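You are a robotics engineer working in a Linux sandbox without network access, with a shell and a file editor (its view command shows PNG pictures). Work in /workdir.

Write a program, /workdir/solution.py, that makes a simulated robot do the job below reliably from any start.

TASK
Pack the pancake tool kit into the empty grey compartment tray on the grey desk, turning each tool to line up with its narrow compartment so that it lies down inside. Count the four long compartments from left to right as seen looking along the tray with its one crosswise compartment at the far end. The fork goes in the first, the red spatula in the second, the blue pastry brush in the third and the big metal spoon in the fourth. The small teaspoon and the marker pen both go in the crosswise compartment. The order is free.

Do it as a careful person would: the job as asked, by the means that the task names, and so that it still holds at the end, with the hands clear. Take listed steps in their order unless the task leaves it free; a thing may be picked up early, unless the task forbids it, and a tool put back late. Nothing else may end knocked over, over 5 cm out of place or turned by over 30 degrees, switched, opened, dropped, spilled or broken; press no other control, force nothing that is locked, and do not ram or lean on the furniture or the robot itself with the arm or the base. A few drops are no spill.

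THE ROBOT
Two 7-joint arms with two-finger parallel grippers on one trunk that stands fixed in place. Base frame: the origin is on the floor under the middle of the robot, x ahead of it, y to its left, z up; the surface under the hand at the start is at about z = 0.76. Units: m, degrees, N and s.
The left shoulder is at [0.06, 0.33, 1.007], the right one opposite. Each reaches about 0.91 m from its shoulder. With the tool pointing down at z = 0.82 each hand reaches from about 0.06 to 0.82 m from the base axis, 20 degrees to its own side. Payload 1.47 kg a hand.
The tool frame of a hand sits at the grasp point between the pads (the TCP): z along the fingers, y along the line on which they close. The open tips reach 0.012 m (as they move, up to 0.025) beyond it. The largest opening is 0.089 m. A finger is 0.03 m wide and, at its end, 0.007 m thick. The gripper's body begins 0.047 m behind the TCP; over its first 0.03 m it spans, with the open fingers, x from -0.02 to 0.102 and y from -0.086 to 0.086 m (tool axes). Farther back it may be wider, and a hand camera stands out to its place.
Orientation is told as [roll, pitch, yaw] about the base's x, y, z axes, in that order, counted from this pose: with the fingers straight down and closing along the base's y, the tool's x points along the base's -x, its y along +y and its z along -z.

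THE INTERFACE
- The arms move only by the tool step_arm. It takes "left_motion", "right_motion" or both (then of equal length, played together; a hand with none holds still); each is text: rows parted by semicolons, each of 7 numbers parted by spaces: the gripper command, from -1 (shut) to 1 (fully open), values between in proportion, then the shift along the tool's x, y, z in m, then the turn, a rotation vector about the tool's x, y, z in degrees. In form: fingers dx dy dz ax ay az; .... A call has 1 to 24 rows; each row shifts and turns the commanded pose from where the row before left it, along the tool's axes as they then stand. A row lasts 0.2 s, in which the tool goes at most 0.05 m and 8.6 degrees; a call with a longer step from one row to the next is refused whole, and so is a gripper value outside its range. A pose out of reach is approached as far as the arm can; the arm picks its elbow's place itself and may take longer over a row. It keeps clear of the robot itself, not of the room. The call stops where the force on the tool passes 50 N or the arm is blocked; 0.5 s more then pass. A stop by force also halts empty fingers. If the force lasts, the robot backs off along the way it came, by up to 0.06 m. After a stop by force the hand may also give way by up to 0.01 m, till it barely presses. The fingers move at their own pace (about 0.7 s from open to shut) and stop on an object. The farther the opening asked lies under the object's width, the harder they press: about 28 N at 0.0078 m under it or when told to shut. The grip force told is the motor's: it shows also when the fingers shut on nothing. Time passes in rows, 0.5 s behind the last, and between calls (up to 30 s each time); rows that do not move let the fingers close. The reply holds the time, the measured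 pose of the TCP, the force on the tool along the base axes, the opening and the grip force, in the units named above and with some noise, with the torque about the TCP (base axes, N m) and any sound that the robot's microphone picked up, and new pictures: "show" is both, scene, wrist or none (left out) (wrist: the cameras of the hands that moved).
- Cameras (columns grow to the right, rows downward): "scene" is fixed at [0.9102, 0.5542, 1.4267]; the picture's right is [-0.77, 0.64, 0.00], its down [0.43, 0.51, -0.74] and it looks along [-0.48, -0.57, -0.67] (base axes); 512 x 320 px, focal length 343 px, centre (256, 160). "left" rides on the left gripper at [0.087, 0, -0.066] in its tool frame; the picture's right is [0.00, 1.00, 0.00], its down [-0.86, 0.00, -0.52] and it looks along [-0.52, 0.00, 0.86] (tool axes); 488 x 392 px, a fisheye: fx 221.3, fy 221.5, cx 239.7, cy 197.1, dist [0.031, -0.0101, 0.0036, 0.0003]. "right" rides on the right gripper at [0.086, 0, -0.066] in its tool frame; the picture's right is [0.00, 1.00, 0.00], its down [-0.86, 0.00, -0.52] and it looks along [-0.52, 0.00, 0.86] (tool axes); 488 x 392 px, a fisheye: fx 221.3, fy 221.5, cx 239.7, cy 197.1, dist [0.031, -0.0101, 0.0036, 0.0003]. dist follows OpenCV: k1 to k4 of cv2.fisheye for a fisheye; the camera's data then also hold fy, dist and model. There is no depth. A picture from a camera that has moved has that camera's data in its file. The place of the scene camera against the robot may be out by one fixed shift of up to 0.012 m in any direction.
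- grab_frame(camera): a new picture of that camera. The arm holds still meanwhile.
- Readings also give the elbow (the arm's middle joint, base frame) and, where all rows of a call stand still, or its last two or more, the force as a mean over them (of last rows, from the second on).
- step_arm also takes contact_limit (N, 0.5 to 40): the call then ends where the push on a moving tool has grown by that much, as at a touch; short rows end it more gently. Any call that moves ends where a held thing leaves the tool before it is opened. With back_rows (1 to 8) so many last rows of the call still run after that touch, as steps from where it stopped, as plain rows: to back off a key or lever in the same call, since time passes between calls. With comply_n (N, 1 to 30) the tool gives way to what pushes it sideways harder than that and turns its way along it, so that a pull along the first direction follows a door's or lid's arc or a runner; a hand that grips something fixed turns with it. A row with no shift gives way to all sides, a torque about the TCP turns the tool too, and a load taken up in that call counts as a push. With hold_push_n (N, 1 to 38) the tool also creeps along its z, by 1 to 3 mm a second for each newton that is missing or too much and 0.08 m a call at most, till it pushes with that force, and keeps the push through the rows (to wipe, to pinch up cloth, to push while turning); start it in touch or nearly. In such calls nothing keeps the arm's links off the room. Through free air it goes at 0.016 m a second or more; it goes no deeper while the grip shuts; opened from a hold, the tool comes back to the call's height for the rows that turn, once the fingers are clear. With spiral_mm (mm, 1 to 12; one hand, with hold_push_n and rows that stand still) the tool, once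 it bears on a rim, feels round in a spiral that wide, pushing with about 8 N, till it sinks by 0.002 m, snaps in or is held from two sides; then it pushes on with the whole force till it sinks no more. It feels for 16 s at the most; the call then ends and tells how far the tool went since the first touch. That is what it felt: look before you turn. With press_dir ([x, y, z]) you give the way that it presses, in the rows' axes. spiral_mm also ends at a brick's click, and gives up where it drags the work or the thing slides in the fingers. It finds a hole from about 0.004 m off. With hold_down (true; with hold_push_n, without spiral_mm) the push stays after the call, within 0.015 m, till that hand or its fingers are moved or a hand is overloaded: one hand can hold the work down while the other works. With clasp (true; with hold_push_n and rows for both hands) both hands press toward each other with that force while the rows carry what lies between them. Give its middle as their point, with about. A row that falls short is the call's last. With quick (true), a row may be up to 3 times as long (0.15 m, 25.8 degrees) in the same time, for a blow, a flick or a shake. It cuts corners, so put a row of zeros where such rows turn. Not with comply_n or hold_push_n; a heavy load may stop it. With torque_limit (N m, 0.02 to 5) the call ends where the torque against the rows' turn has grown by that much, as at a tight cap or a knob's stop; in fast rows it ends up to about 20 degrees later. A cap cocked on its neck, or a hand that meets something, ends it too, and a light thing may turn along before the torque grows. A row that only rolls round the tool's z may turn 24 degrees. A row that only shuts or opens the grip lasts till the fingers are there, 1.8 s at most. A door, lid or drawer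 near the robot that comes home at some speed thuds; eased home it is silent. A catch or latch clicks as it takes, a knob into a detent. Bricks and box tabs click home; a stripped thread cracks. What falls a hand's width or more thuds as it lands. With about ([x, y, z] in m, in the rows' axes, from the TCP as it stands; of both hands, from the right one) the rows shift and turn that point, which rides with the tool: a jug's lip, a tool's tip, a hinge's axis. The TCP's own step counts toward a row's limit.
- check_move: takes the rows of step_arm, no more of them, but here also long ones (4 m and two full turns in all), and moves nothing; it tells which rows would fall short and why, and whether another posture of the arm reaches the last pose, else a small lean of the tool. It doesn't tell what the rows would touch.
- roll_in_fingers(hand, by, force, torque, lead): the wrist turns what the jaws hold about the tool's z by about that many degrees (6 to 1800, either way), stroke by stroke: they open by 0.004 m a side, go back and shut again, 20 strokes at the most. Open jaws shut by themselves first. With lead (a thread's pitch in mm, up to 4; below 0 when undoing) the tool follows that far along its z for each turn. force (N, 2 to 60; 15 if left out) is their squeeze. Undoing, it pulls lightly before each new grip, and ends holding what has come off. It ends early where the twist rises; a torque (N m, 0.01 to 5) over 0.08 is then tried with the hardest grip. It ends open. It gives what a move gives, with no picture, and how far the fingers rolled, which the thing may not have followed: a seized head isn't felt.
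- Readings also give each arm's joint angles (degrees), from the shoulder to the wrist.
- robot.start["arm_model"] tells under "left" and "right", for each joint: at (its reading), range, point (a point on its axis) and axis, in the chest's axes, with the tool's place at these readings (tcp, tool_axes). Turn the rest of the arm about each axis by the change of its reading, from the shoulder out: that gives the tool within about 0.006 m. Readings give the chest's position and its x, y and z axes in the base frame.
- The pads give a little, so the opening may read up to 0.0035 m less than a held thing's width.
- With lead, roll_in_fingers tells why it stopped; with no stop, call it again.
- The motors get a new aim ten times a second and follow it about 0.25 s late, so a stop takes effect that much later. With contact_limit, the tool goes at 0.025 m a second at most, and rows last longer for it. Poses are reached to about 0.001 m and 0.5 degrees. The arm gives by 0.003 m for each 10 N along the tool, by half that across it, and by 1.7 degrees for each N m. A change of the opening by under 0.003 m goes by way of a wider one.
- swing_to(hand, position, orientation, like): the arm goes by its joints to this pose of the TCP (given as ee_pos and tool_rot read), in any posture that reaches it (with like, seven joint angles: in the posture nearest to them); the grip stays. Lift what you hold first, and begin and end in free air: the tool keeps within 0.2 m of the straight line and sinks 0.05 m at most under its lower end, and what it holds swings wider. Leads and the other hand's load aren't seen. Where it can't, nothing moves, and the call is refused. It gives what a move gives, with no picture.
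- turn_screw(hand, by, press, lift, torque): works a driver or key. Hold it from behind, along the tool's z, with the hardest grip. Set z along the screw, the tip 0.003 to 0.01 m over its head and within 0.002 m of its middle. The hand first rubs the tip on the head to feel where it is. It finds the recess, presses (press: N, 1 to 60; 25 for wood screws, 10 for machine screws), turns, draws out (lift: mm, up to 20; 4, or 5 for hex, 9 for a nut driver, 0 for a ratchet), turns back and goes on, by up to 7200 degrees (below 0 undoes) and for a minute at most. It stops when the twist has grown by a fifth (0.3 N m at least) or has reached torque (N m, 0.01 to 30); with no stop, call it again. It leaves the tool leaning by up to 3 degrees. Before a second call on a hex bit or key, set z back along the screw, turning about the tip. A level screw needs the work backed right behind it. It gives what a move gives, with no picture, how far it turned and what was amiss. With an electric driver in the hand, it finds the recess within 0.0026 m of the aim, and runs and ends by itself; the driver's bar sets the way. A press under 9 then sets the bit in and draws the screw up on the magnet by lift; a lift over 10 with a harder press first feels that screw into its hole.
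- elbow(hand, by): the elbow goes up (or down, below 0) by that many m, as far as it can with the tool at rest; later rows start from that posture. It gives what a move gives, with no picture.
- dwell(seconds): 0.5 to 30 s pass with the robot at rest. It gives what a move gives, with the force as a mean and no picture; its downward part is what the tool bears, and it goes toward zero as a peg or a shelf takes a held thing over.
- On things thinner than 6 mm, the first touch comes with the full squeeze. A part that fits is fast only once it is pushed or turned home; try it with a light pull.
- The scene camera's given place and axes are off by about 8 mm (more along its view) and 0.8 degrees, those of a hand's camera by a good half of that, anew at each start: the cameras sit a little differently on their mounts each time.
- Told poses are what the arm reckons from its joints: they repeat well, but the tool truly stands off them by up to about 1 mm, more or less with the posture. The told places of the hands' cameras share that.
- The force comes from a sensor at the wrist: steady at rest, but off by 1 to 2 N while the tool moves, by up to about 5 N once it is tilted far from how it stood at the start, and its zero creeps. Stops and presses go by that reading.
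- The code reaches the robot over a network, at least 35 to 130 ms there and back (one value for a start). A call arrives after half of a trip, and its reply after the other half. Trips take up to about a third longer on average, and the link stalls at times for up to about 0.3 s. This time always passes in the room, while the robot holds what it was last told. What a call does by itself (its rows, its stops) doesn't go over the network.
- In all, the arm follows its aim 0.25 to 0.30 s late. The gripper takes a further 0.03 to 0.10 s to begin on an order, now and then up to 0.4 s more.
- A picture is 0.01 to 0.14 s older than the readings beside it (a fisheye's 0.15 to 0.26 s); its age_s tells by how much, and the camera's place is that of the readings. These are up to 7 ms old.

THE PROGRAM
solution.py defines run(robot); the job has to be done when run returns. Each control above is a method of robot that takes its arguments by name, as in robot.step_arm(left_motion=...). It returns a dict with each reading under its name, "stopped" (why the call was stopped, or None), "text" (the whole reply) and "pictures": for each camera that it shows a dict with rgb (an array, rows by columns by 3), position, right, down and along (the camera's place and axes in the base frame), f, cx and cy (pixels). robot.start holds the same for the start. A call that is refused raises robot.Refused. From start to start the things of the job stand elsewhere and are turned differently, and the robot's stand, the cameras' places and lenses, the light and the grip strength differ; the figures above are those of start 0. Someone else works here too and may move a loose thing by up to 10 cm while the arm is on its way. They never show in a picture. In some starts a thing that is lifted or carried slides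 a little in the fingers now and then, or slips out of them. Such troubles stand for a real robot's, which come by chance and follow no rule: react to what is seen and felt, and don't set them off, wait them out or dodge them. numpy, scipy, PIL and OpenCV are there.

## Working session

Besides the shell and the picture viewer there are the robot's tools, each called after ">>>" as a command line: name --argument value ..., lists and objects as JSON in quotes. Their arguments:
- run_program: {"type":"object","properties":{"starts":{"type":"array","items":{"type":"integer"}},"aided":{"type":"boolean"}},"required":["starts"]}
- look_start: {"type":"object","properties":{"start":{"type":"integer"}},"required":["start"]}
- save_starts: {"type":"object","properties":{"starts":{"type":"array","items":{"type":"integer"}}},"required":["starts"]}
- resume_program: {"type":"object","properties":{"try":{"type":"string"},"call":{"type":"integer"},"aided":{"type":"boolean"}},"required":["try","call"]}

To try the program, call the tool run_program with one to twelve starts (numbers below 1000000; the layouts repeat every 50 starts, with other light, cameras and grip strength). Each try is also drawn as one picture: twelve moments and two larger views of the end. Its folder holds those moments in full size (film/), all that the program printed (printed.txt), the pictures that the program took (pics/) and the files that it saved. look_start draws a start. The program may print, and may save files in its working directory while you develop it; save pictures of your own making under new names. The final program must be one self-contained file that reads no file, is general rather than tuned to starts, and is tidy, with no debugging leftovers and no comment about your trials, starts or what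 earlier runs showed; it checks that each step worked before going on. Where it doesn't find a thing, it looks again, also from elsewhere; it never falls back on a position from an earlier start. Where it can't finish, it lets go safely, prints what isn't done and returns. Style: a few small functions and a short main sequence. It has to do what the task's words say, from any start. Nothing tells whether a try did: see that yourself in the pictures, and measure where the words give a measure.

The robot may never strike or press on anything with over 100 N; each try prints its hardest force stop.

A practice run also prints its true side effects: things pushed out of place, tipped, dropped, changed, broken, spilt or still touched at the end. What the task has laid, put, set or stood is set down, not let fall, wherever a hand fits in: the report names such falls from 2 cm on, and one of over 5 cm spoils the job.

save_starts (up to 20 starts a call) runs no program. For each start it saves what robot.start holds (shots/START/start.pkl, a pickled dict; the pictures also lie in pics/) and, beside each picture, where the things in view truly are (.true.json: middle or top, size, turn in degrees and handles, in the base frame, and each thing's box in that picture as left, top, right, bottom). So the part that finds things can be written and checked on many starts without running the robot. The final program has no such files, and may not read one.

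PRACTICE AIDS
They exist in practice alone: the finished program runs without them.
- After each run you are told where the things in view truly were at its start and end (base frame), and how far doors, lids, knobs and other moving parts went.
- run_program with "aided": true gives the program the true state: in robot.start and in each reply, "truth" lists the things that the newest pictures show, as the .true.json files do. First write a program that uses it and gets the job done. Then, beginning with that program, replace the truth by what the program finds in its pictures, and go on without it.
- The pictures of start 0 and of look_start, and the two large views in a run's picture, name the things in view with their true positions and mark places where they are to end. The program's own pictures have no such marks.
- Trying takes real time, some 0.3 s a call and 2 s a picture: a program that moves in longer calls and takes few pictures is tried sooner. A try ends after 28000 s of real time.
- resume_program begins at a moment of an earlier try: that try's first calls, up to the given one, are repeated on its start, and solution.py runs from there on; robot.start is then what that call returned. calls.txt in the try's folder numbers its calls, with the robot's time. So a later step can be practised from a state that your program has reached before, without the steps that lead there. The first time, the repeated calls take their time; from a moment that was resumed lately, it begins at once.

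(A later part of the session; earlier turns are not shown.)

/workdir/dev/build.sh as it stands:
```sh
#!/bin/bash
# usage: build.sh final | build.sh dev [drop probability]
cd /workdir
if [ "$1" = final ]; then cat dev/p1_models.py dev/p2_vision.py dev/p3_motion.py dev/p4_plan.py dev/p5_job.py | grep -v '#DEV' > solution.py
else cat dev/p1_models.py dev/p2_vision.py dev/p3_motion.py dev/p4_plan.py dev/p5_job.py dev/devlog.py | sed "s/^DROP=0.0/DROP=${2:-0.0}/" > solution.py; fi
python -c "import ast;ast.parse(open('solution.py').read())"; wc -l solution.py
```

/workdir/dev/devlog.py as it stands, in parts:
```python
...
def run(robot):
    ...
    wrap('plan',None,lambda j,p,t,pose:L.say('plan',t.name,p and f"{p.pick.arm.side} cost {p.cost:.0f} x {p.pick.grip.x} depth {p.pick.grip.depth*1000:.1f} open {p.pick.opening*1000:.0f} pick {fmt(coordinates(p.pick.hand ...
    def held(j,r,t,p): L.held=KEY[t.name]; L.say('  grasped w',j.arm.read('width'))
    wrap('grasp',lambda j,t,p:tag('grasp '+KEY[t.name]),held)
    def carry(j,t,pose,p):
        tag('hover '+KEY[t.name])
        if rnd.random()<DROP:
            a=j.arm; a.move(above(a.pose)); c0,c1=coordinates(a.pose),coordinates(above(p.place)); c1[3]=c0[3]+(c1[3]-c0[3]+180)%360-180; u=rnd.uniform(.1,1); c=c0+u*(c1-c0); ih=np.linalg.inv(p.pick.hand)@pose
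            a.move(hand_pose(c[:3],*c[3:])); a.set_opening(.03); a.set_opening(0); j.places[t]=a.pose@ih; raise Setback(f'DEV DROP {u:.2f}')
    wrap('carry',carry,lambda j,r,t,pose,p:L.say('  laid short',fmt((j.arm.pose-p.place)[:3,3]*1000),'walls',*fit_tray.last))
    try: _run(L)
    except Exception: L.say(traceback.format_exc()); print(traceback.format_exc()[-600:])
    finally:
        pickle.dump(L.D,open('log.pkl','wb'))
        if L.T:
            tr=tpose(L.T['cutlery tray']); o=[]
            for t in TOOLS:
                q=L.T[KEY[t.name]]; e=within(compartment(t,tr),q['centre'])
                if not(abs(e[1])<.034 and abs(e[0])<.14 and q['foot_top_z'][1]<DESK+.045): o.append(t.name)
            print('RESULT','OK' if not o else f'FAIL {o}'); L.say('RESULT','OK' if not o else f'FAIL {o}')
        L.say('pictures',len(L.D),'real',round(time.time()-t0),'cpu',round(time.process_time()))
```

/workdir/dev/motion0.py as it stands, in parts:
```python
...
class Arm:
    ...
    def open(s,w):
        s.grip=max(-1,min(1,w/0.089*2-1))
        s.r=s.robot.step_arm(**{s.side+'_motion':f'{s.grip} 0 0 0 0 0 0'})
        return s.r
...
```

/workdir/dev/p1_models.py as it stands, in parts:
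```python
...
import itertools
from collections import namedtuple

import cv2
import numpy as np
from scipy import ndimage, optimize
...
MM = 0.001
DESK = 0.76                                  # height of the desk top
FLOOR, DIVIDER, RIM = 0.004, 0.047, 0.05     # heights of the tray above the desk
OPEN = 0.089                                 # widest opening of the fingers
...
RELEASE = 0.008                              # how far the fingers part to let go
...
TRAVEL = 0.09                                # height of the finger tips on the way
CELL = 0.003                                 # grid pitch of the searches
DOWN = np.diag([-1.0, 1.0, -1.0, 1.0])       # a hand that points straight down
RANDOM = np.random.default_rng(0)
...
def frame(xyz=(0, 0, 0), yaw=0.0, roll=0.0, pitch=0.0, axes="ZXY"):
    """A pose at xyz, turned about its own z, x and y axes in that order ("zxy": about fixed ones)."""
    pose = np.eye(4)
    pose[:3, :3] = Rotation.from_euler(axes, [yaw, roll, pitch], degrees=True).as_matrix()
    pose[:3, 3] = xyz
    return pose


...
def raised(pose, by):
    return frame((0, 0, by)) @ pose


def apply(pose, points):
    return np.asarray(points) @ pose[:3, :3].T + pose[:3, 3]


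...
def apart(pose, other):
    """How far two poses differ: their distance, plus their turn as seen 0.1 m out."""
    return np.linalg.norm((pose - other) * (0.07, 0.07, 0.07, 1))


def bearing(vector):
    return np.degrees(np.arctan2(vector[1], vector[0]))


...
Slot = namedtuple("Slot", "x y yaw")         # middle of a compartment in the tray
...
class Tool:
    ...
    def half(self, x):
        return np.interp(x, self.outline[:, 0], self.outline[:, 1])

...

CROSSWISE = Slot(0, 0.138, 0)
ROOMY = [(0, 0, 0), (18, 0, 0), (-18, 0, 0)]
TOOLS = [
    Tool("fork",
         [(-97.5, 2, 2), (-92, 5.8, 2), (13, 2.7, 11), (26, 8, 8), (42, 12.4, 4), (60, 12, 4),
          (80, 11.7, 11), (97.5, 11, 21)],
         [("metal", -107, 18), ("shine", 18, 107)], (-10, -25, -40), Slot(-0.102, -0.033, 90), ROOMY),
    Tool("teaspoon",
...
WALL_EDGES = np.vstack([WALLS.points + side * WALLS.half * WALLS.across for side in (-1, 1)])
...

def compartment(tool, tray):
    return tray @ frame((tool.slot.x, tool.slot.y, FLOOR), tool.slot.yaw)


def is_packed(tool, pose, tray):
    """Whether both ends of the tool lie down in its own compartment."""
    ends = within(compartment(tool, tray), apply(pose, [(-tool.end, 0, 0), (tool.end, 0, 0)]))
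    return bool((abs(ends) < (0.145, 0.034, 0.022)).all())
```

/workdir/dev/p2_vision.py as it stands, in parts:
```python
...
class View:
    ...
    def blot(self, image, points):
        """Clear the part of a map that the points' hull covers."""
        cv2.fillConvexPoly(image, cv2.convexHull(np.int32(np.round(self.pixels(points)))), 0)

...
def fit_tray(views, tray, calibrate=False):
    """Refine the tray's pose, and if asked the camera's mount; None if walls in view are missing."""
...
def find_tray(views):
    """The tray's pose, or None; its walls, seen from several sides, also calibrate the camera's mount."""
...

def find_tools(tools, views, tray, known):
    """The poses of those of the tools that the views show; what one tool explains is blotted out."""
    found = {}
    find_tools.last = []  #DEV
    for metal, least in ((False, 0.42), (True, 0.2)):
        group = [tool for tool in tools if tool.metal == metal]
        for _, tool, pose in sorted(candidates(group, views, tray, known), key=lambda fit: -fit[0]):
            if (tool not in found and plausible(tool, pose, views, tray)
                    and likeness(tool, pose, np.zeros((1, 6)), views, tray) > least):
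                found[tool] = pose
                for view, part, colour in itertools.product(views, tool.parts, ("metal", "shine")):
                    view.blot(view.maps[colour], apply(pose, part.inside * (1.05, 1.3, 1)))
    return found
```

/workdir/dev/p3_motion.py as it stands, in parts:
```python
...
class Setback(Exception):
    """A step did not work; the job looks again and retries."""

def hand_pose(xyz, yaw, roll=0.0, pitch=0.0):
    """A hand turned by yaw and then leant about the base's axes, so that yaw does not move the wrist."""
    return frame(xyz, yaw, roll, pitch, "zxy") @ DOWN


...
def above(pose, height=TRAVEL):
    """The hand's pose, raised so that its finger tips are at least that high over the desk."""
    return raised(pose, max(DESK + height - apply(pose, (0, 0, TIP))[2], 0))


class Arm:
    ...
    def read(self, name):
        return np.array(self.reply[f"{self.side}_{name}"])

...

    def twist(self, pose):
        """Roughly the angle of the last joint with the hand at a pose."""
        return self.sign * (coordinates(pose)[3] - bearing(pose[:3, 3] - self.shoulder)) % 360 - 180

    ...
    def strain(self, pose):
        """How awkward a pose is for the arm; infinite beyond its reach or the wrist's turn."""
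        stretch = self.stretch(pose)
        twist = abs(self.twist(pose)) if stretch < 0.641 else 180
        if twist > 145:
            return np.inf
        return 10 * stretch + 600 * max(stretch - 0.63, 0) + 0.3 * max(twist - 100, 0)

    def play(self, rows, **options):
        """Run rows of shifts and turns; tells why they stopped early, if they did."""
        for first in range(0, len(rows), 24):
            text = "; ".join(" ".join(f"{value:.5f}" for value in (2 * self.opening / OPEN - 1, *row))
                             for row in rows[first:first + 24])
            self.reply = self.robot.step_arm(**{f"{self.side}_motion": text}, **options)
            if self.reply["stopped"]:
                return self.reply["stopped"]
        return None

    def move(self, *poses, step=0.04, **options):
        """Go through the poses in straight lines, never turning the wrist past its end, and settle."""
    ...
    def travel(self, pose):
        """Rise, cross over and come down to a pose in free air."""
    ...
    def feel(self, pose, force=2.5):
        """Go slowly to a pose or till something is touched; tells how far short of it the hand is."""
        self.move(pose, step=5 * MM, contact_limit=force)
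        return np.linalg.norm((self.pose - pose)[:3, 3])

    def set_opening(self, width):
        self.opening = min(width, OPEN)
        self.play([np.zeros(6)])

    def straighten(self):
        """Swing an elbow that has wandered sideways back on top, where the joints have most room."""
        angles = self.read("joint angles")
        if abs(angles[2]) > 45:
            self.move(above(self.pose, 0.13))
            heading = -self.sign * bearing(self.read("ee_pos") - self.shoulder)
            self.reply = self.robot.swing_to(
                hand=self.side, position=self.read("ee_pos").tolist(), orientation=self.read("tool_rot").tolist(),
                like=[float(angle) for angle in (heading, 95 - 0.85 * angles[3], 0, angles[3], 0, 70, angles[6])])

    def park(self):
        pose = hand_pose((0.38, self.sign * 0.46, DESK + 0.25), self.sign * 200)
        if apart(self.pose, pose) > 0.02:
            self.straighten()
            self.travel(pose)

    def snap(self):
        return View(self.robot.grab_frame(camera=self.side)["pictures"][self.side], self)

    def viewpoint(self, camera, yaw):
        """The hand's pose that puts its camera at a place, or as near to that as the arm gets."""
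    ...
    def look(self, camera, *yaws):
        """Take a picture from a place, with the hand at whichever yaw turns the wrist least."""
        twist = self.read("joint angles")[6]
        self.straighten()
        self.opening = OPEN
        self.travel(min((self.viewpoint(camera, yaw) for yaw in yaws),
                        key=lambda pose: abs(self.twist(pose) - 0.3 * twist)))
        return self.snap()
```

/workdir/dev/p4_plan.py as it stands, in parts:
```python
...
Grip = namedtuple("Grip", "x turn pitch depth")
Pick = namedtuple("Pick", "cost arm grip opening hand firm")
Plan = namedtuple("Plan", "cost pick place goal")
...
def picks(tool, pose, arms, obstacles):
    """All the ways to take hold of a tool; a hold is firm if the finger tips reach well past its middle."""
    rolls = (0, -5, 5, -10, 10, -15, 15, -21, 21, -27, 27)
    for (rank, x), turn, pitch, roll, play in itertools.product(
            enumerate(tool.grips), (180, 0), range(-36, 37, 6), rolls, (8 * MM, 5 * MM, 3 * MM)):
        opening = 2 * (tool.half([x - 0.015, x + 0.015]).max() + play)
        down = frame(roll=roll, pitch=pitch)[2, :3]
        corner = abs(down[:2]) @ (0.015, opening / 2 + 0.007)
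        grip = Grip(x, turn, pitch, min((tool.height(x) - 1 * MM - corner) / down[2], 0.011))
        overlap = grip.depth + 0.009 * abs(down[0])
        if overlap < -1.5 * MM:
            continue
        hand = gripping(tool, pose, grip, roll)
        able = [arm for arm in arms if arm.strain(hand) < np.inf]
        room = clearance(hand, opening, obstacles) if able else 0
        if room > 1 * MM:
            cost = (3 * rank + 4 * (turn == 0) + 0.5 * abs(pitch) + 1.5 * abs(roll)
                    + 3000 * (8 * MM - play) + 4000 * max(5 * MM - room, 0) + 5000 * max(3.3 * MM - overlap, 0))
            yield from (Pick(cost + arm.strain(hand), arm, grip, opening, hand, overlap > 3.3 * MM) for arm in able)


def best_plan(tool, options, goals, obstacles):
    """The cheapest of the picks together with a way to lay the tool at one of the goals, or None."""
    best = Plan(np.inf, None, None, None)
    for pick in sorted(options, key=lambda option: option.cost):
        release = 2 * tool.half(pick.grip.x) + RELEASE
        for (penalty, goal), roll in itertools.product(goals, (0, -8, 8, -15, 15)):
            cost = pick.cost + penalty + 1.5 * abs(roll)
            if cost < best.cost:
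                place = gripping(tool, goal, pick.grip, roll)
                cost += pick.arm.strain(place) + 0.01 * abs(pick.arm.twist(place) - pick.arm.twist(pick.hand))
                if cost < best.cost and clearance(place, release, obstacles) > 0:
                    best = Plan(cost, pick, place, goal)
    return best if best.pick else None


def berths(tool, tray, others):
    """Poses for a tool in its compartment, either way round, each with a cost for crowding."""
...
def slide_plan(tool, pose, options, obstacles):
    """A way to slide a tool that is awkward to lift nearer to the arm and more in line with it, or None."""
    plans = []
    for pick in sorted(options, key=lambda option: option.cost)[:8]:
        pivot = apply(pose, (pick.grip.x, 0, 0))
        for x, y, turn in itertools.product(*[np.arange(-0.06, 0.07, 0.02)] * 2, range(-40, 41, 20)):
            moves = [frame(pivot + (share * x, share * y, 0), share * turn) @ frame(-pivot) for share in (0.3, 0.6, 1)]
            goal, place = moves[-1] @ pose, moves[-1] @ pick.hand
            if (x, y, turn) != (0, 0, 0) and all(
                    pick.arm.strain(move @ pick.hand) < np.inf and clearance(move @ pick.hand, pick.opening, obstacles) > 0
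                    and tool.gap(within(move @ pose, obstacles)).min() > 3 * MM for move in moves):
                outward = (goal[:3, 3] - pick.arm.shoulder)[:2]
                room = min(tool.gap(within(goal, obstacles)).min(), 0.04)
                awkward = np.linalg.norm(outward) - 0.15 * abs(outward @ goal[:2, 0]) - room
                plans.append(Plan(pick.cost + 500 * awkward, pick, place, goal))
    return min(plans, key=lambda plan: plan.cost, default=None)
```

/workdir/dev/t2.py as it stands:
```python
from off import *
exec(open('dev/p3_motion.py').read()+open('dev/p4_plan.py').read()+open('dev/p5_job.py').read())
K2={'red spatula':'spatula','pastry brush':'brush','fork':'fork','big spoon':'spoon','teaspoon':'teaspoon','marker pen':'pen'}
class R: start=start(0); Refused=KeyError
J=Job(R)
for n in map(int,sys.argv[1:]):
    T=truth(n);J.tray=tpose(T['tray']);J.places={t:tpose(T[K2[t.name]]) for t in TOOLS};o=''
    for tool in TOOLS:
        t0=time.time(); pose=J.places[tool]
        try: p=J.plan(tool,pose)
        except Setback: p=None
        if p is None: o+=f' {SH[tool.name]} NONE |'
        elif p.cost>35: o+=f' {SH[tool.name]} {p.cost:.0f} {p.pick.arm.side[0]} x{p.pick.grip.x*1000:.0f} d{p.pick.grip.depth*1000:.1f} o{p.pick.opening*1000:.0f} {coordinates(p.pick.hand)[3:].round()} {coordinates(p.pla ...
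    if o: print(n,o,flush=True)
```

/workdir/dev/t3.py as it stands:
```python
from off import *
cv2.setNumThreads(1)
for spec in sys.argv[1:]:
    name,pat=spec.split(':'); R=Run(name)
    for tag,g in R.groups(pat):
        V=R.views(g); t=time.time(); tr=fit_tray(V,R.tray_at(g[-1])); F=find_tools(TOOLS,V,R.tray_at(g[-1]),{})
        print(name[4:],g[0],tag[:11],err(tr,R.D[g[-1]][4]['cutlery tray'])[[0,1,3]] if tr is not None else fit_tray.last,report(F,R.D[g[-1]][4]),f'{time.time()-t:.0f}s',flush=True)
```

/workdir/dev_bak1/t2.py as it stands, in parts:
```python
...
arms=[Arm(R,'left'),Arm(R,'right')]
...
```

```bash
cd /workdir/dev; cp p5_job.py p5_job1.py; cat > p5_job.py <<'E'
# ------------------------------------------------------------------- the job

SURVEY = [((0.30, 0.17, 0.34), 40), ((0.62, 0.00, 0.30), 90),       # left camera's place over
          ((0.80, 0.17, 0.34), 180), ((0.50, 0.27, 0.34), 270)]     # the desk, and the hand's yaw
ROUNDS = 5                                   # most times to go over all the tools
TRIES = 5                                    # most moves of one tool in a round


class Job:
    def __init__(self, robot):
        self.arms = [Arm(robot, "left"), Arm(robot, "right")]
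        self.arm = self.arms[0]              # the arm at work; the other one is parked
        self.setbacks = (Setback, robot.Refused)
        self.tray = None
        self.places = {}                     # where each tool was last seen or left
        self.undone = dict.fromkeys(TOOLS, "the tray was not found")

    def use(self, arm):
        """Put an arm to work and the other one out of its way."""
        for other in self.arms:
            if other is not arm:
                other.park()
        self.arm = arm
        return arm

    def use_nearer(self, pose):
        """Use the arm that is nearer to a pose, unless the one at work reaches it about as well."""
        def effort(arm):
            return max(np.linalg.norm((pose[:3, 3] - arm.shoulder)[:2]), 0.6) - 0.05 * (arm is self.arm)
        return self.use(min(self.arms, key=effort))

    def survey(self, arm):
        """Look over the tray and one side of the desk, each time from slightly different places."""
        self.use(arm)
        for _ in range(3):
            views = [arm.look((x, y * arm.sign, DESK + z) + RANDOM.uniform(-0.015, 0.015, 3), yaw * arm.sign)
                     for (x, y, z), yaw in SURVEY]
            tray = find_tray(views)
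            if tray is not None:
                self.tray = tray
                self.places.update(find_tools(views, tray, self.places))
                return
        raise Setback("the tray was not found")

    def sweep(self):
        """Look straight down into every compartment."""
        arm, views = self.use_nearer(self.tray), []
        for slot in SLOTS:
            middle = compartment(slot, self.tray)
            yaw = bearing(middle[:3, 0])
            views.append(arm.look(apply(middle, (0, 0, 0.3)), yaw, yaw + 180))
        self.places.update(find_tools(views, self.tray, self.places))

    def inspect(self, tool, guess):
        """Look closely at the place where a tool should be, from two sides; gives its pose or None."""
        arm, views = self.use_nearer(guess), []
        stance = arm.handiest(hand_pose(guess[:3, 3], bearing(guess[:3, 0]) + turn) for turn in (0, 180)) @ DOWN
        for aside in (-0.026, 0.026):
            camera = apply(stance, (0.04 - tool.end, aside, 0.2) + RANDOM.uniform(-0.005, 0.005, 3))
            views.append(arm.look(camera, bearing(stance[:3, 0])))
        tray = fit_tray(views, self.tray)
        if tray is None or apart(tray, self.tray) > 4 * MM:
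            self.survey(arm)
        found = find_tools(views, self.tray, {**self.places, tool: guess})
        self.places.pop(tool, None)
        self.places.update(found)
        return found.get(tool)

    def locate(self, tool):
        """The tool's pose, confirmed from close by; if it isn't where it was, search for it."""
        searches = [self.sweep] + [partial(self.survey, arm) for arm in self.arms]
        for _ in range(8):
            if tool in self.places:
                guess = self.places[tool]
                pose = self.inspect(tool, guess)
                if pose is not None and apart(pose, guess) < 0.025:
                    return pose
            elif searches:
                searches.pop(0)()
        raise Impasse("it was not found")

    def plan(self, tool, pose):
        """How to bring the tool into its compartment, or failing that to a handier place."""
        walls = apply(self.tray, WALL_EDGES)
        others = np.reshape([apply(place, other.edge) for other, place in self.places.items()
                             if other is not tool], (-1, 3))
        obstacles = np.vstack([walls, others])
        options = sorted(picks(tool, pose, self.arms, obstacles), key=lambda pick: pick.cost)
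        plan = (lift_plan(tool, options, list(berths(tool, self.tray, others)), walls)
                or slide_plan(tool, pose, options, obstacles))
        if plan is None:
            raise Impasse("the fingers cannot get at it")
        return plan

    def grasp(self, tool, pick):
        arm, width = self.use(pick.arm), 2 * tool.half(pick.grip.x)
        arm.straighten()
        arm.opening = pick.opening
        arm.travel(pick.hand @ frame((0, 0, -0.055)))
        if arm.feel(pick.hand) > 6 * MM:
            raise Setback("the fingers met something on the way down")
        arm.set_opening(0 if pick.firm else width - 5 * MM)
        if not arm.holds or abs(arm.read("width") - width) > 7 * MM:
            arm.set_opening(pick.opening)
            raise Setback("the fingers did not close on its handle")

    def carry(self, tool, plan):
        """Lift the tool, see that its compartment is still there, and lay it down inside."""
        arm = self.arm
        arm.move(raised(arm.pose, 0.02), step=0.01)
        arm.check_hold()
        arm.travel(above(plan.place, HOVER))
        arm.check_hold()
        view = arm.snap()
        for part in tool.parts:
            view.blot(view.clear, apply(arm.pose @ plan.pick.in_hand, part.inside * 1.1))
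        tray, place = fit_tray([view], self.tray), raised(plan.place, -1 * MM)
        if tray is None:
            raise Setback("the tray is not where it was")
        if apart(tray, self.tray) > 3 * MM:
            place = tray @ np.linalg.inv(self.tray) @ place
            arm.move(above(place, HOVER))
        if arm.feel(place) > 0.012 and arm.holds and arm.feel(place) > 0.012:
            raise Setback("it does not go down into its compartment")
        arm.check_hold()

    def slide(self, plan):
        """Draw the tool along the desk."""
        self.arm.move(raised(self.arm.pose, 2 * MM), raised(plan.place, 2 * MM), step=5 * MM, contact_limit=4)

    def put_back(self, pick):
        """Lay a tool that is still in the hand down where it was taken from."""
        arm = self.arm
        with suppress(*self.setbacks):
            arm.travel(raised(pick.hand, 0.06))
        arm.feel(raised(arm.pose, (pick.hand - arm.pose)[2, 3]))

    def shift(self, tool, plan):
        """Move the tool as planned; whatever happens, the hand ends empty and clear."""
        try:
            self.grasp(tool, plan.pick)
            try:
                if is_packed(tool, plan.goal, self.tray):
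                    self.carry(tool, plan)
                else:
                    self.slide(plan)
            except self.setbacks:
                if self.arm.holds:
                    self.put_back(plan.pick)
                raise
            finally:
                last = self.arm.pose @ plan.pick.in_hand
                self.places[tool] = frame((*last[:2, 3], min(last[2, 3], DESK + 0.02)), bearing(last[:3, 0]))
        finally:
            self.arm.release()

    def pack(self, tool):
        """Move the tool till it is seen to lie in its compartment; tells if it lay there from the first."""
        for attempt in range(TRIES):
            try:
                pose = self.locate(tool)
                if is_packed(tool, pose, self.tray):
                    self.undone.pop(tool, None)
                    return attempt == 0
                self.undone[tool] = "it was not seen to lie in its compartment"
                self.shift(tool, self.plan(tool, pose))
            except self.setbacks as setback:
                print(f"{tool.name}: {setback}")
                self.undone[tool] = setback
                if isinstance(setback, Impasse):
                    break
        return False


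def run(robot):
    job = Job(robot)
    for arm in job.arms:
        with suppress(*job.setbacks):
            job.survey(arm)
    if job.tray is not None:
        for _ in range(ROUNDS):
            if all([job.pack(tool) for tool in TOOLS]):
                break
    with suppress(*job.setbacks):
        job.arm.park()
    for tool, reason in job.undone.items():
        print(f"Not done: the {tool.name} is not packed ({reason}).")
E
python - <<'E'
import re
def sub(f,a,b,n=1):
    s=open(f).read(); assert s.count(a)>=1,(f,a); open(f,'w').write(s.replace(a,b))
f='p1_models.py'
sub(f,'from collections import namedtuple\n','from collections import namedtuple\nfrom contextlib import suppress\nfrom functools import partial\n')
sub(f,"CELL = 0.003 ","HOVER = 0.075                                # and over a compartment\nCELL = 0.003 ")
sub(f,'CROSSWISE = Slot(0, 0.138, 0)\n','SLOTS = [Slot(x, -0.033, 90) for x in (-0.102, -0.034, 0.034, 0.102)] + [Slot(0, 0.138, 0)]\nFIRST, SECOND, THIRD, FOURTH, CROSSWISE = SLOTS\n')
for a,b in (('-0.102','FIRST'),('-0.034','SECOND'),('0.034','THIRD'),('0.102','FOURTH')): sub(f,f'Slot({a}, -0.033, 90)',b)
sub(f,'''def compartment(tool, tray):
    return tray @ frame((tool.slot.x, tool.slot.y, FLOOR), tool.slot.yaw)''','''def compartment(slot, tray):
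    return tray @ frame((slot.x, slot.y, FLOOR), slot.yaw)''')
sub(f,'compartment(tool, tray)','compartment(tool.slot, tray)')
f='p4_plan.py'
sub(f,'compartment(tool, tray)','compartment(tool.slot, tray)')
sub(f,'"cost arm grip opening hand firm"','"cost arm grip opening hand in_hand firm"')
sub(f,'yield from (Pick(cost + arm.strain(hand), arm, grip, opening, hand, overlap > 3.3 * MM) for arm in able)','''for arm in able:
                yield Pick(cost + arm.strain(hand), arm, grip, opening, hand, np.linalg.inv(hand) @ pose,
                           firm=overlap > 3.3 * MM)''')
sub(f,'''def best_plan(tool, options, goals, obstacles):
    """The cheapest of the picks together''','''def lift_plan(tool, options, goals, obstacles):
    """The cheapest firm pick together''')
sub(f,'for pick in sorted(options, key=lambda option: option.cost):','for pick in filter(lambda option: option.firm, options):')
sub(f,'for pick in sorted(options, key=lambda option: option.cost)[:8]:','for pick in options[:8]:')
f='p2_vision.py'
sub(f,'''def find_tools(tools, views, tray, known):
    """The poses of those of the tools that the views show;''','''def find_tools(views, tray, known):
    """The poses of the tools that the views show;''')
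sub(f,'for tool in tools if tool.metal == metal','for tool in TOOLS if tool.metal == metal')
f='p3_motion.py'
sub(f,'''def hand_pose(''','''class Impasse(Setback):
    """A setback after which the job goes on with the other tools first."""


def hand_pose(''')
sub(f,'''    def twist(self, pose):''','''    def check_hold(self):
        if not self.holds:
            raise Setback("it slipped out of the fingers")

    def twist(self, pose):''')
sub(f,'''    def straighten(self):''','''    def release(self):
        """Part the fingers a little and draw them straight out."""
        self.set_opening(self.read("width") + RELEASE + 2 * MM)
        back = self.pose @ frame((0, 0, -0.02))
        self.move(back, above(back), step=0.02)

    def straighten(self):''')
sub(f,'''        twist = self.read("joint angles")[6]
        self.straighten()
        self.opening = OPEN
        self.travel(min((self.viewpoint(camera, yaw) for yaw in yaws),
                        key=lambda pose: abs(self.twist(pose) - 0.3 * twist)))''','''        self.straighten()
        self.opening = OPEN
        self.travel(self.handiest(self.viewpoint(camera, yaw) for yaw in yaws))''')
sub(f,'''    def play(self, rows''','''    def handiest(self, poses):
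        """The one of the hand's poses that keeps the wrist nearest to the middle of its turn."""
        return min(poses, key=lambda pose: abs(self.twist(pose) - 0.3 * self.twist(self.pose)))

    def play(self, rows''')
sub(f,'with the hand at whichever yaw turns the wrist least','with the hand at the handiest of the yaws')
f='devlog.py'
sub(f,'compartment(t,tr)','compartment(t.slot,tr)')
sub(f,'def carry(j,t,pose,p):','def carry(j,t,p):')
sub(f,'ih=np.linalg.inv(p.pick.hand)@pose','ih=p.pick.in_hand')
sub(f,'lambda j,r,t,pose,p:','lambda j,r,t,p:')
E
grep -n "find_tools(" *.py | grep -v p5_job; ./build.sh dev; cd ..; OMP_NUM_THREADS=1 python dev/t2.py 35 38 9
```

```text
p2_vision.py:273:def find_tools(views, tray, known):
t1.py:7:    t=time.time();print(report(find_tools(V,tray),T),time.time()-t)
t1.py:10:        t=time.time();print(n,report(find_tools(V,tray),T),time.time()-t)
t3.py:6:        V=R.views(g); t=time.time(); tr=fit_tray(V,R.tray_at(g[-1])); F=find_tools(TOOLS,V,R.tray_at(g[-1]),{})
t4.py:6:        V=R.views(g); tray=R.tray_at(g[-1]); F=find_tools(V,tray); T=R.D[g[-1]][4]
t7.py:7:F=find_tools(TOOLS,V,tray,{}); print(report(F,T))
992 solution.py
35  pen 394 l x0 d-1.5 o27 [-100.   -5.  -27.] [-138.  -21.  -18.] ('SLIDE', array([-60.,  60.])) 1.3s|
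38  pen 390 l x-30 d-1.9 o27 [ 74. -21. -10.] [115. -10. -21.] ('SLIDE', array([ 0.4, 61.8])) 1.3s|
9  spoon 81 r x5 d2.5 o14 [-106.    3.  -29.] [-90.  12.   0.]  0.2s| pen 40 l x0 d2.4 o33 [70. -9. -7.] [175.  -1.  -6.]  0.4s|
```

```bash
cd /workdir/dev; python - <<'E'
def sub(f,a,b,n=1):
    s=open(f).read(); assert s.count(a)>=1,(f,a); open(f,'w').write(s.replace(a,b))
sub('p3_motion.py','''        self.set_opening(self.read("width") + RELEASE + 2 * MM)
''','''        if self.holds:
            self.set_opening(self.read("width") + RELEASE + 2 * MM)
''')
sub('t3.py','find_tools(TOOLS,','find_tools(')
E
./build.sh dev
```

```text
993 solution.py
```

>>> run_program --starts '[2,35,38,9,20,5,44,31]' --aided true

```text
start 2: the program ran to its end; ended at 547 s after 166 calls; force stops 0; side effects: none; picture: runs/010_start2/film.png
truly, at the start (base frame, m): fork middle [0.29, -0.276, 0.771], turned -65.0 degrees; cutlery top [0.428, -0.083, 0.764], turned 0.0 degrees; silicone spatula middle [0.472, 0.243, 0.766], turned -157.0 degrees; cutlery top [0.496, -0.083, 0.764], turned 0.0 degrees; pastry brush middle [0.281, 0.167, 0.766], turned -87.0 degrees; cutlery top [0.564, -0.083, 0.764], turned 0.0 degrees; spoon middle [0.819, -0.332, 0.769], turned 107.0 degrees; cutlery top [0.632, -0.083, 0.764], turned 0.0 degrees; teaspoon middle [0.449, -0.33, 0.767], turned 154.0 degrees; cutlery top [0.53, 0.088, 0.764], turned 0.0 degrees; marker pen middle [0.817, 0.076, 0.769], turned -162.0 degrees; cutlery tray middle [0.53, -0.05, 0.785], turned 0.0 degrees
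truly, at the end (base frame, m): fork middle [0.429, -0.083, 0.775], turned 90.0 degrees; cutlery top [0.428, -0.083, 0.764], turned 0.0 degrees; silicone spatula middle [0.497, -0.086, 0.77], turned 90.0 degrees; cutlery top [0.496, -0.083, 0.764], turned 0.0 degrees; pastry brush middle [0.565, -0.083, 0.77], turned -90.0 degrees; cutlery top [0.564, -0.083, 0.764], turned 0.0 degrees; spoon middle [0.631, -0.086, 0.773], turned 91.0 degrees; cutlery top [0.632, -0.083, 0.764], turned 0.0 degrees; teaspoon middle [0.479, 0.082, 0.771], turned 174.0 degrees; cutlery top [0.53, 0.088, 0.764], turned 0.0 degrees; marker pen middle [0.585, 0.091, 0.773], turned 174.0 degrees; water bottle middle [0.698, 0.565, 0.92], turned 20.0 degrees
RESULT OK

start 35: the program ran to its end; ended at 765 s after 221 calls; force stops 0; side effects: none; picture: runs/010_start35/film.png
truly, at the start (base frame, m): fork middle [0.45, -0.21, 0.771], turned 0.0 degrees; cutlery top [0.539, 0.092, 0.764], turned -95.0 degrees; silicone spatula middle [0.5, 0.3, 0.766], turned 0.0 degrees; cutlery top [0.532, 0.024, 0.764], turned -95.0 degrees; pastry brush middle [0.478, 0.22, 0.766], turned -171.0 degrees; cutlery top [0.526, -0.044, 0.764], turned -95.0 degrees; spoon middle [0.832, -0.232, 0.769], turned 169.0 degrees; cutlery top [0.52, -0.111, 0.764], turned -95.0 degrees; teaspoon middle [0.518, -0.29, 0.767], turned 19.0 degrees; cutlery top [0.699, -0.026, 0.764], turned -95.0 degrees; marker pen middle [0.852, 0.149, 0.769], turned 79.0 degrees; cutlery tray middle [0.562, -0.013, 0.785], turned -95.0 degrees
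truly, at the end (base frame, m): fork middle [0.539, 0.09, 0.775], turned -6.0 degrees; cutlery top [0.539, 0.092, 0.764], turned -95.0 degrees; silicone spatula middle [0.532, 0.025, 0.77], turned -5.0 degrees; cutlery top [0.532, 0.024, 0.764], turned -95.0 degrees; pastry brush middle [0.529, -0.044, 0.77], turned 175.0 degrees; cutlery top [0.526, -0.044, 0.764], turned -95.0 degrees; spoon middle [0.522, -0.112, 0.773], turned 174.0 degrees; cutlery top [0.519, -0.111, 0.764], turned -95.0 degrees; teaspoon middle [0.699, 0.028, 0.771], turned 80.0 degrees; cutlery top [0.699, -0.026, 0.764], turned -95.0 degrees; marker pen middle [0.694, -0.076, 0.773], turned -101.0 degrees
RESULT OK

start 38: the program ran to its end; ended at 572 s after 182 calls; force stops 0; side effects: none; picture: runs/010_start38/film.png
truly, at the start (base frame, m): fork middle [0.363, -0.091, 0.771], turned 67.0 degrees; cutlery top [0.478, -0.083, 0.764], turned 0.0 degrees; silicone spatula middle [0.5, 0.25, 0.766], turned 0.0 degrees; cutlery top [0.546, -0.083, 0.764], turned 0.0 degrees; pastry brush middle [0.403, 0.181, 0.766], turned -5.0 degrees; cutlery top [0.614, -0.083, 0.764], turned 0.0 degrees; spoon middle [0.754, -0.326, 0.769], turned 174.0 degrees; cutlery top [0.682, -0.083, 0.764], turned 0.0 degrees; teaspoon middle [0.491, -0.327, 0.767], turned 66.0 degrees; cutlery top [0.58, 0.088, 0.764], turned 0.0 degrees; marker pen middle [0.781, 0.061, 0.769], turned -105.0 degrees; cutlery tray middle [0.58, -0.05, 0.785], turned 0.0 degrees
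truly, at the end (base frame, m): fork middle [0.478, -0.084, 0.775], turned 90.0 degrees; cutlery top [0.478, -0.083, 0.764], turned 0.0 degrees; silicone spatula middle [0.547, -0.082, 0.77], turned -91.0 degrees; cutlery top [0.546, -0.083, 0.764], turned 0.0 degrees; pastry brush middle [0.614, -0.085, 0.77], turned -90.0 degrees; cutlery top [0.614, -0.083, 0.764], turned 0.0 degrees; spoon middle [0.682, -0.081, 0.773], turned -90.0 degrees; cutlery top [0.682, -0.083, 0.764], turned 0.0 degrees; teaspoon middle [0.633, 0.095, 0.771], turned -6.0 degrees; cutlery top [0.58, 0.088, 0.764], turned 0.0 degrees; marker pen middle [0.527, 0.084, 0.773], turned -5.0 degrees; bottle cap middle [0.748, 0.565, 1.075], turned 20.0 degrees; water bottle middle [0.748, 0.565, 0.92], turned 20.0 degrees
RESULT OK

start 9: the program ran to its end; ended at 896 s after 278 calls; force stops 0; side effects: none; picture: runs/010_start9/film.png
truly, at the start (base frame, m): fork middle [0.36, -0.126, 0.771], turned -109.0 degrees; cutlery top [0.478, -0.083, 0.764], turned 0.0 degrees; silicone spatula middle [0.556, 0.251, 0.766], turned -166.0 degrees; cutlery top [0.546, -0.083, 0.764], turned 0.0 degrees; pastry brush middle [0.45, 0.16, 0.766], turned 0.0 degrees; cutlery top [0.614, -0.083, 0.764], turned 0.0 degrees; spoon middle [0.894, -0.319, 0.769], turned -108.0 degrees; cutlery top [0.682, -0.083, 0.764], turned 0.0 degrees; teaspoon middle [0.585, -0.351, 0.767], turned 175.0 degrees; cutlery top [0.58, 0.088, 0.764], turned 0.0 degrees; marker pen middle [0.779, 0.095, 0.769], turned -110.0 degrees; cutlery tray middle [0.58, -0.05, 0.785], turned 0.0 degrees
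truly, at the end (base frame, m): fork middle [0.439, -0.067, 0.775], turned -98.0 degrees; cutlery top [0.439, -0.07, 0.764], turned -8.0 degrees; silicone spatula middle [0.506, -0.084, 0.77], turned 81.0 degrees; cutlery top [0.507, -0.08, 0.764], turned -8.0 degrees; pastry brush middle [0.572, -0.09, 0.77], turned -99.0 degrees; cutlery top [0.574, -0.09, 0.764], turned -8.0 degrees; spoon middle [0.64, -0.096, 0.773], turned -101.0 degrees; cutlery top [0.641, -0.1, 0.764], turned -8.0 degrees; teaspoon middle [0.514, 0.086, 0.771], turned 166.0 degrees; cutlery top [0.565, 0.084, 0.764], turned -8.0 degrees; marker pen middle [0.613, 0.078, 0.773], turned -13.0 degrees
big spoon: the tray is not where it was
big spoon: the tray is not where it was
big spoon: the tray is not where it was
big spoon: the tray is not where it was
big spoon: the tray is not where it was
RESULT OK

start 20: the program ran to its end; ended at 650 s after 199 calls; force stops 0; side effects: none; picture: runs/010_start20/film.png
truly, at the start (base frame, m): fork middle [0.4, -0.16, 0.771], turned 0.0 degrees; cutlery top [0.428, 0.017, 0.764], turned 0.0 degrees; silicone spatula middle [0.483, 0.317, 0.766], turned -14.0 degrees; cutlery top [0.496, 0.017, 0.764], turned 0.0 degrees; pastry brush middle [0.311, 0.127, 0.766], turned -72.0 degrees; cutlery top [0.564, 0.017, 0.764], turned 0.0 degrees; spoon middle [0.837, -0.096, 0.769], turned -68.0 degrees; cutlery top [0.632, 0.017, 0.764], turned 0.0 degrees; teaspoon middle [0.438, -0.243, 0.767], turned -35.0 degrees; cutlery top [0.53, 0.188, 0.764], turned 0.0 degrees; marker pen middle [0.826, 0.218, 0.769], turned -104.0 degrees; cutlery tray middle [0.53, 0.05, 0.785], turned 0.0 degrees
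truly, at the end (base frame, m): fork middle [0.427, 0.016, 0.775], turned 89.0 degrees; cutlery top [0.428, 0.017, 0.764], turned 0.0 degrees; silicone spatula middle [0.495, 0.013, 0.77], turned -90.0 degrees; cutlery top [0.496, 0.017, 0.764], turned 0.0 degrees; pastry brush middle [0.562, 0.013, 0.77], turned -90.0 degrees; cutlery top [0.564, 0.017, 0.764], turned 0.0 degrees; spoon middle [0.63, 0.014, 0.773], turned 77.0 degrees; cutlery top [0.632, 0.017, 0.764], turned 0.0 degrees; teaspoon middle [0.58, 0.194, 0.771], turned -6.0 degrees; cutlery top [0.53, 0.188, 0.764], turned 0.0 degrees; marker pen middle [0.477, 0.186, 0.773], turned -5.0 degrees; bottle cap middle [0.698, 0.665, 1.075], turned 20.0 degrees; water bottle middle [0.698, 0.665, 0.92], turned 20.0 degrees
red spatula: it slipped out of the fingers
RESULT OK

start 5: the program ran to its end; ended at 658 s after 192 calls; force stops 0; side effects: none; picture: runs/010_start5/film.png
truly, at the start (base frame, m): fork middle [0.45, -0.26, 0.771], turned 0.0 degrees; cutlery top [0.478, -0.083, 0.764], turned 0.0 degrees; silicone spatula middle [0.5, 0.25, 0.766], turned 0.0 degrees; cutlery top [0.546, -0.083, 0.764], turned 0.0 degrees; pastry brush middle [0.45, 0.16, 0.766], turned 0.0 degrees; cutlery top [0.614, -0.083, 0.764], turned 0.0 degrees; spoon middle [0.865, -0.256, 0.769], turned 173.0 degrees; cutlery top [0.682, -0.083, 0.764], turned 0.0 degrees; teaspoon middle [0.416, -0.351, 0.767], turned 46.0 degrees; cutlery top [0.58, 0.088, 0.764], turned 0.0 degrees; marker pen middle [0.8, 0.102, 0.769], turned -111.0 degrees; cutlery tray middle [0.58, -0.05, 0.785], turned 0.0 degrees
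truly, at the end (base frame, m): fork middle [0.478, -0.084, 0.775], turned 91.0 degrees; cutlery top [0.478, -0.083, 0.764], turned 0.0 degrees; silicone spatula middle [0.545, -0.083, 0.77], turned -90.0 degrees; cutlery top [0.546, -0.083, 0.764], turned 0.0 degrees; pastry brush middle [0.612, -0.084, 0.77], turned -90.0 degrees; cutlery top [0.614, -0.083, 0.764], turned 0.0 degrees; spoon middle [0.683, -0.079, 0.773], turned -90.0 degrees; cutlery top [0.682, -0.083, 0.764], turned 0.0 degrees; teaspoon middle [0.632, 0.098, 0.771], turned -7.0 degrees; cutlery top [0.58, 0.088, 0.764], turned 0.0 degrees; marker pen middle [0.592, 0.08, 0.774], turned -14.0 degrees; water bottle middle [0.748, 0.565, 0.92], turned 20.0 degrees
red spatula: the fingers met something on the way down
marker pen: stopped in row 17 (left hand): the held thing left the tool; the commanded pose is now the measured one
RESULT OK

start 44: the program ran to its end; ended at 550 s after 171 calls; force stops 0; side effects: none; picture: runs/010_start44/film.png
truly, at the start (base frame, m): fork middle [0.594, -0.282, 0.771], turned -135.0 degrees; cutlery top [0.428, -0.033, 0.764], turned 0.0 degrees; silicone spatula middle [0.45, 0.3, 0.766], turned 0.0 degrees; cutlery top [0.496, -0.033, 0.764], turned 0.0 degrees; pastry brush middle [0.4, 0.21, 0.766], turned 0.0 degrees; cutlery top [0.564, -0.033, 0.764], turned 0.0 degrees; spoon middle [0.834, -0.11, 0.769], turned -45.0 degrees; cutlery top [0.632, -0.033, 0.764], turned 0.0 degrees; teaspoon middle [0.328, -0.311, 0.767], turned 11.0 degrees; cutlery top [0.53, 0.138, 0.764], turned 0.0 degrees; marker pen middle [0.78, 0.122, 0.769], turned -107.0 degrees; cutlery tray middle [0.53, 0.0, 0.785], turned 0.0 degrees
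truly, at the end (base frame, m): fork middle [0.428, -0.027, 0.775], turned -90.0 degrees; cutlery top [0.428, -0.033, 0.764], turned 0.0 degrees; silicone spatula middle [0.495, -0.032, 0.77], turned -90.0 degrees; cutlery top [0.496, -0.033, 0.764], turned 0.0 degrees; pastry brush middle [0.564, -0.034, 0.77], turned -90.0 degrees; cutlery top [0.564, -0.033, 0.764], turned 0.0 degrees; spoon middle [0.633, -0.034, 0.773], turned 87.0 degrees; cutlery top [0.632, -0.033, 0.764], turned 0.0 degrees; teaspoon middle [0.585, 0.144, 0.771], turned -6.0 degrees; cutlery top [0.53, 0.138, 0.764], turned 0.0 degrees; marker pen middle [0.478, 0.136, 0.773], turned -5.0 degrees; water bottle middle [0.698, 0.615, 0.92], turned 20.0 degrees
fork: the fingers did not close on its handle
fork: it slipped out of the fingers
RESULT OK

start 31: the program ran to its end; ended at 536 s after 169 calls; force stops 0; side effects: none; picture: runs/010_start31/film.png
truly, at the start (base frame, m): fork middle [0.4, -0.26, 0.771], turned 0.0 degrees; cutlery top [0.428, -0.083, 0.764], turned 0.0 degrees; silicone spatula middle [0.45, 0.25, 0.766], turned 0.0 degrees; cutlery top [0.496, -0.083, 0.764], turned 0.0 degrees; pastry brush middle [0.275, 0.054, 0.766], turned -99.0 degrees; cutlery top [0.564, -0.083, 0.764], turned 0.0 degrees; spoon middle [0.848, -0.27, 0.769], turned -64.0 degrees; cutlery top [0.632, -0.083, 0.764], turned 0.0 degrees; teaspoon middle [0.44, -0.355, 0.767], turned -178.0 degrees; cutlery top [0.53, 0.088, 0.764], turned 0.0 degrees; marker pen middle [0.807, 0.106, 0.769], turned -114.0 degrees; cutlery tray middle [0.53, -0.05, 0.785], turned 0.0 degrees
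truly, at the end (base frame, m): fork middle [0.428, -0.083, 0.775], turned 90.0 degrees; cutlery top [0.428, -0.083, 0.764], turned 0.0 degrees; silicone spatula middle [0.496, -0.082, 0.77], turned -90.0 degrees; cutlery top [0.496, -0.083, 0.764], turned 0.0 degrees; pastry brush middle [0.563, -0.083, 0.77], turned -90.0 degrees; cutlery top [0.564, -0.083, 0.764], turned 0.0 degrees; spoon middle [0.633, -0.084, 0.773], turned 86.0 degrees; cutlery top [0.632, -0.083, 0.764], turned 0.0 degrees; teaspoon middle [0.479, 0.082, 0.771], turned 177.0 degrees; cutlery top [0.53, 0.088, 0.764], turned 0.0 degrees; marker pen middle [0.58, 0.09, 0.773], turned -5.0 degrees; water bottle middle [0.698, 0.565, 0.92], turned 20.0 degrees
teaspoon: the fingers did not close on its handle
RESULT OK
```

```bash
cd /workdir/runs; grep -v "swing\|changed by as much" 010_start9/dev.txt | cut -c1-190 | head -64
```

```text
  23.9 survey left tray err -1 1 0 yaw -0.0 | fork None | spoon None | spoon None | atula err 1 -1 0 yaw 0.4 | brush err -2 1 0 yaw 0.0 | r pen err 2 -0 0 yaw -0.2
  68.1 survey right tray err 0 1 0 yaw -0.0 | fork err -4 1 0 yaw -0.9 | spoon err 2 2 0 yaw 2.7 | spoon err 3 -1 0 yaw 0.5 | atula err 1 -1 0 yaw 0.4 | brush err -2 1 0 yaw 0.0 | r pen err 
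 107.7 inspect #8 fork r err 2 0 0 yaw -0.5 [('fork', 0.39), ('fork', 0.38), ('fork', 0.18)] 
 107.7 plan fork left cost 10 x -0.01 depth 8.0 open 24 pick 71 0 0 place 90 0 0 
 131.8   grasped w 0.0084
 140.1   laid short -0 -0 0 walls [84.  0.] [85.  0.]
 147.7 inspect #11 fork l err -0 -1 0 yaw -0.5 [('fork', 0.43), ('fork', 0.42), ('fork', 0.42)] PACKED
 168.4 inspect #13 teaspoon r err 0 -0 0 yaw 0.9 [('spoon', 0.3), ('spoon', 0.3)] 
 168.4 plan teaspoon right cost 14 x 0.0 depth 8.3 open 23 pick 176 0 0 place 175 0 0 
 183.1   grasped w 0.0068
 192.8   laid short 0 0 -0 walls [64. 46.] [64. 46.]
 200.6 inspect #16 teaspoon r err -1 -0 0 yaw 0.6 [('fork', 0.34), ('fork', 0.34), ('fork', 0.33)] PACKED
 218.4 inspect #18 big spoon r err 6 1 0 yaw 1.1 [('spoon', 0.33), ('spoon', 0.26), ('spoon', 0.26)] 
 218.4 plan big spoon right cost 81 x 0.005 depth 2.5 open 14 pick 75 4 -29 place -90 -12 0 
 234.7    MOVED grasp spoon spoon [0.894, -0.319, 0.769] -108.0 -> [0.895, -0.319, 0.769] -111.0
 234.7   grasped w 0.0064
 241.7    MOVED hover spoon fork [0.478, -0.08, 0.775] -90.0 -> [0.441, -0.068, 0.775] -98.0
 241.7    MOVED hover spoon teaspoon [0.529, 0.083, 0.771] 174.0 -> [0.514, 0.086, 0.771] 167.0
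 241.7    MOVED hover spoon cutlery tray [0.58, -0.05, 0.785] 0.0 -> [0.547, -0.052, 0.785] -8.0
 244.7  SETBACK carry Setback('the tray is not where it was')
 262.6 inspect #21 big spoon r err 0 0 6 yaw -1.8 slope 0 tilt 17 z [0.754, 0.784] [('spoon', 0.32), ('spoon', 0.32), ('spoon', 0.27)] 
 270.4 inspect #23 big spoon r err 1 -1 6 yaw -1.8 slope 0 tilt 17 z [0.754, 0.784] [('spoon', 0.29), ('spoon', 0.29), ('spoon', 0.26)] 
 270.4 plan big spoon right cost 69 x 0.005 depth -1.7 open 18 pick -124 23 -32 place -90 36 -0 
 287.5   grasped w 0.0064
 292.6  SETBACK carry Setback('the tray is not where it was')
 307.5 inspect #26 big spoon r err 3 -0 6 yaw 0.2 slope 0 tilt 17 z [0.754, 0.784] [('spoon', 0.26), ('spoon', 0.26), ('spoon', 0.22)] 
 307.5 plan big spoon right cost 69 x 0.005 depth -1.7 open 18 pick -124 23 -32 place -90 36 -0 
 318.5   grasped w 0.0064
 323.7  SETBACK carry Setback('the tray is not where it was')
 338.7 inspect #29 big spoon r err 2 -4 6 yaw 3.9 slope 0 tilt 17 z [0.754, 0.784] [('spoon', 0.28), ('spoon', 0.28), ('spoon', 0.22)] 
 338.7 plan big spoon right cost 69 x 0.005 depth 1.4 open 18 pick -116 6 -27 place -90 18 -0 
 349.6    MOVED grasp spoon spoon [0.891, -0.321, 0.769] -122.0 -> [0.888, -0.319, 0.769] -119.0
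 349.6   grasped w 0.0064
 354.4  SETBACK carry Setback('the tray is not where it was')
 368.4 inspect #32 big spoon r err 3 -4 6 yaw 3.8 slope 0 tilt 17 z [0.754, 0.784] [('spoon', 0.27), ('spoon', 0.27), ('spoon', 0.22)] 
 368.4 plan big spoon right cost 68 x 0.005 depth 1.4 open 18 pick -114 8 -26 place -90 18 -0 
 378.8    MOVED grasp spoon spoon [0.888, -0.318, 0.769] -119.0 -> [0.885, -0.317, 0.769] -116.0
 378.8   grasped w 0.0064
 383.7  SETBACK carry Setback('the tray is not where it was')
 420.0 survey left tray err -1 1 0 yaw -0.3 | fork err 2 -0 0 yaw 0.4 | spoon err -1 -2 0 yaw 4.1 | spoon err 1 -2 1 yaw 1.8 | atula err 1 -1 0 yaw 0.2 | brush err -3 1 0 yaw -0.2 | r pen er
 420.0 inspect #39 red spatula l err 5 -1 0 yaw -0.1 [('atula', 0.73), ('atula', 0.73), ('brush', 0.6)] 
 420.0 plan red spatula left cost 14 x 0.0 depth 7.0 open 32 pick -166 0 0 place 82 0 0 
 458.3   grasped w 0.0161
 468.9   laid short 1 -0 -0 walls [100.   0.] [101.   0.]
 476.2 inspect #42 red spatula l err 6 1 0 yaw 0.1 [('atula', 0.71), ('atula', 0.69), ('atula', 0.67)] PACKED
 494.0 inspect #44 pastry brush l err -1 0 0 yaw -0.2 [('brush', 0.69), ('brush', 0.69), ('atula', 0.6)] 
 494.0 plan pastry brush left cost 18 x -0.042 depth 4.5 open 31 pick 180 -0 -6 place 82 -6 1 
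 510.9   grasped w 0.0172
 521.0   laid short -1 -0 -0 walls [111.   0.] [112.   0.]
 535.1 inspect #47 pastry brush r err -2 0 0 yaw 0.5 [('atula', 0.73), ('atula', 0.73), ('atula', 0.72)] PACKED
 556.1 inspect #49 marker pen l err 2 1 0 yaw -0.0 [('r pen', 0.76), ('r pen', 0.76)] 
 556.1 plan marker pen left cost 31 x 0.0 depth 4.0 open 33 pick 70 -3 -9 place 167 0 0 
 573.6   grasped w 0.0167
 583.9   laid short 0 1 0 walls [53. 26.] [55. 27.]
 591.2 inspect #52 marker pen l err 0 2 0 yaw -0.3 [('atula', 0.66), ('atula', 0.66), ('brush', 0.63)] PACKED
 607.2 inspect #54 fork l err 0 -0 0 yaw -0.7 [('fork', 0.47), ('fork', 0.46), ('fork', 0.46)] PACKED
 623.4 inspect #56 teaspoon l err -2 -1 0 yaw 0.1 [('fork', 0.34), ('fork', 0.33), ('fork', 0.33)] PACKED
 642.6 inspect #58 big spoon r err 2 0 0 yaw 0.2 [('spoon', 0.37), ('spoon', 0.37), ('spoon', 0.21)] 
 642.6 plan big spoon right cost 69 x 0.005 depth 1.4 open 18 pick -115 7 -27 place -99 18 -3 
 655.2   grasped w 0.0064
 664.0   laid short 1 1 0 walls [114.  38.] [114.  38.]
 671.5 inspect #61 big spoon r err 0 0 12 yaw 0.9 slope -3 tilt 14 z [0.759, 0.787] [('spoon', 0.27), ('spoon', 0.27), ('spoon', 0.26)] PACKED
 700.0 survey right tray err -0 1 0 yaw -0.2 | fork err -2 1 0 yaw -0.4 | spoon err -2 -1 0 yaw 0.1 | spoon err 1 2 5 yaw 1.2 slope 0 tilt 14 z [0.759, 0.787] | atula err 6 1 0 yaw 0.4 | bru
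 700.0 inspect #67 red spatula r err 1 0 0 yaw 0.4 [('atula', 0.7), ('atula', 0.7), ('brush', 0.68)] PACKED
```

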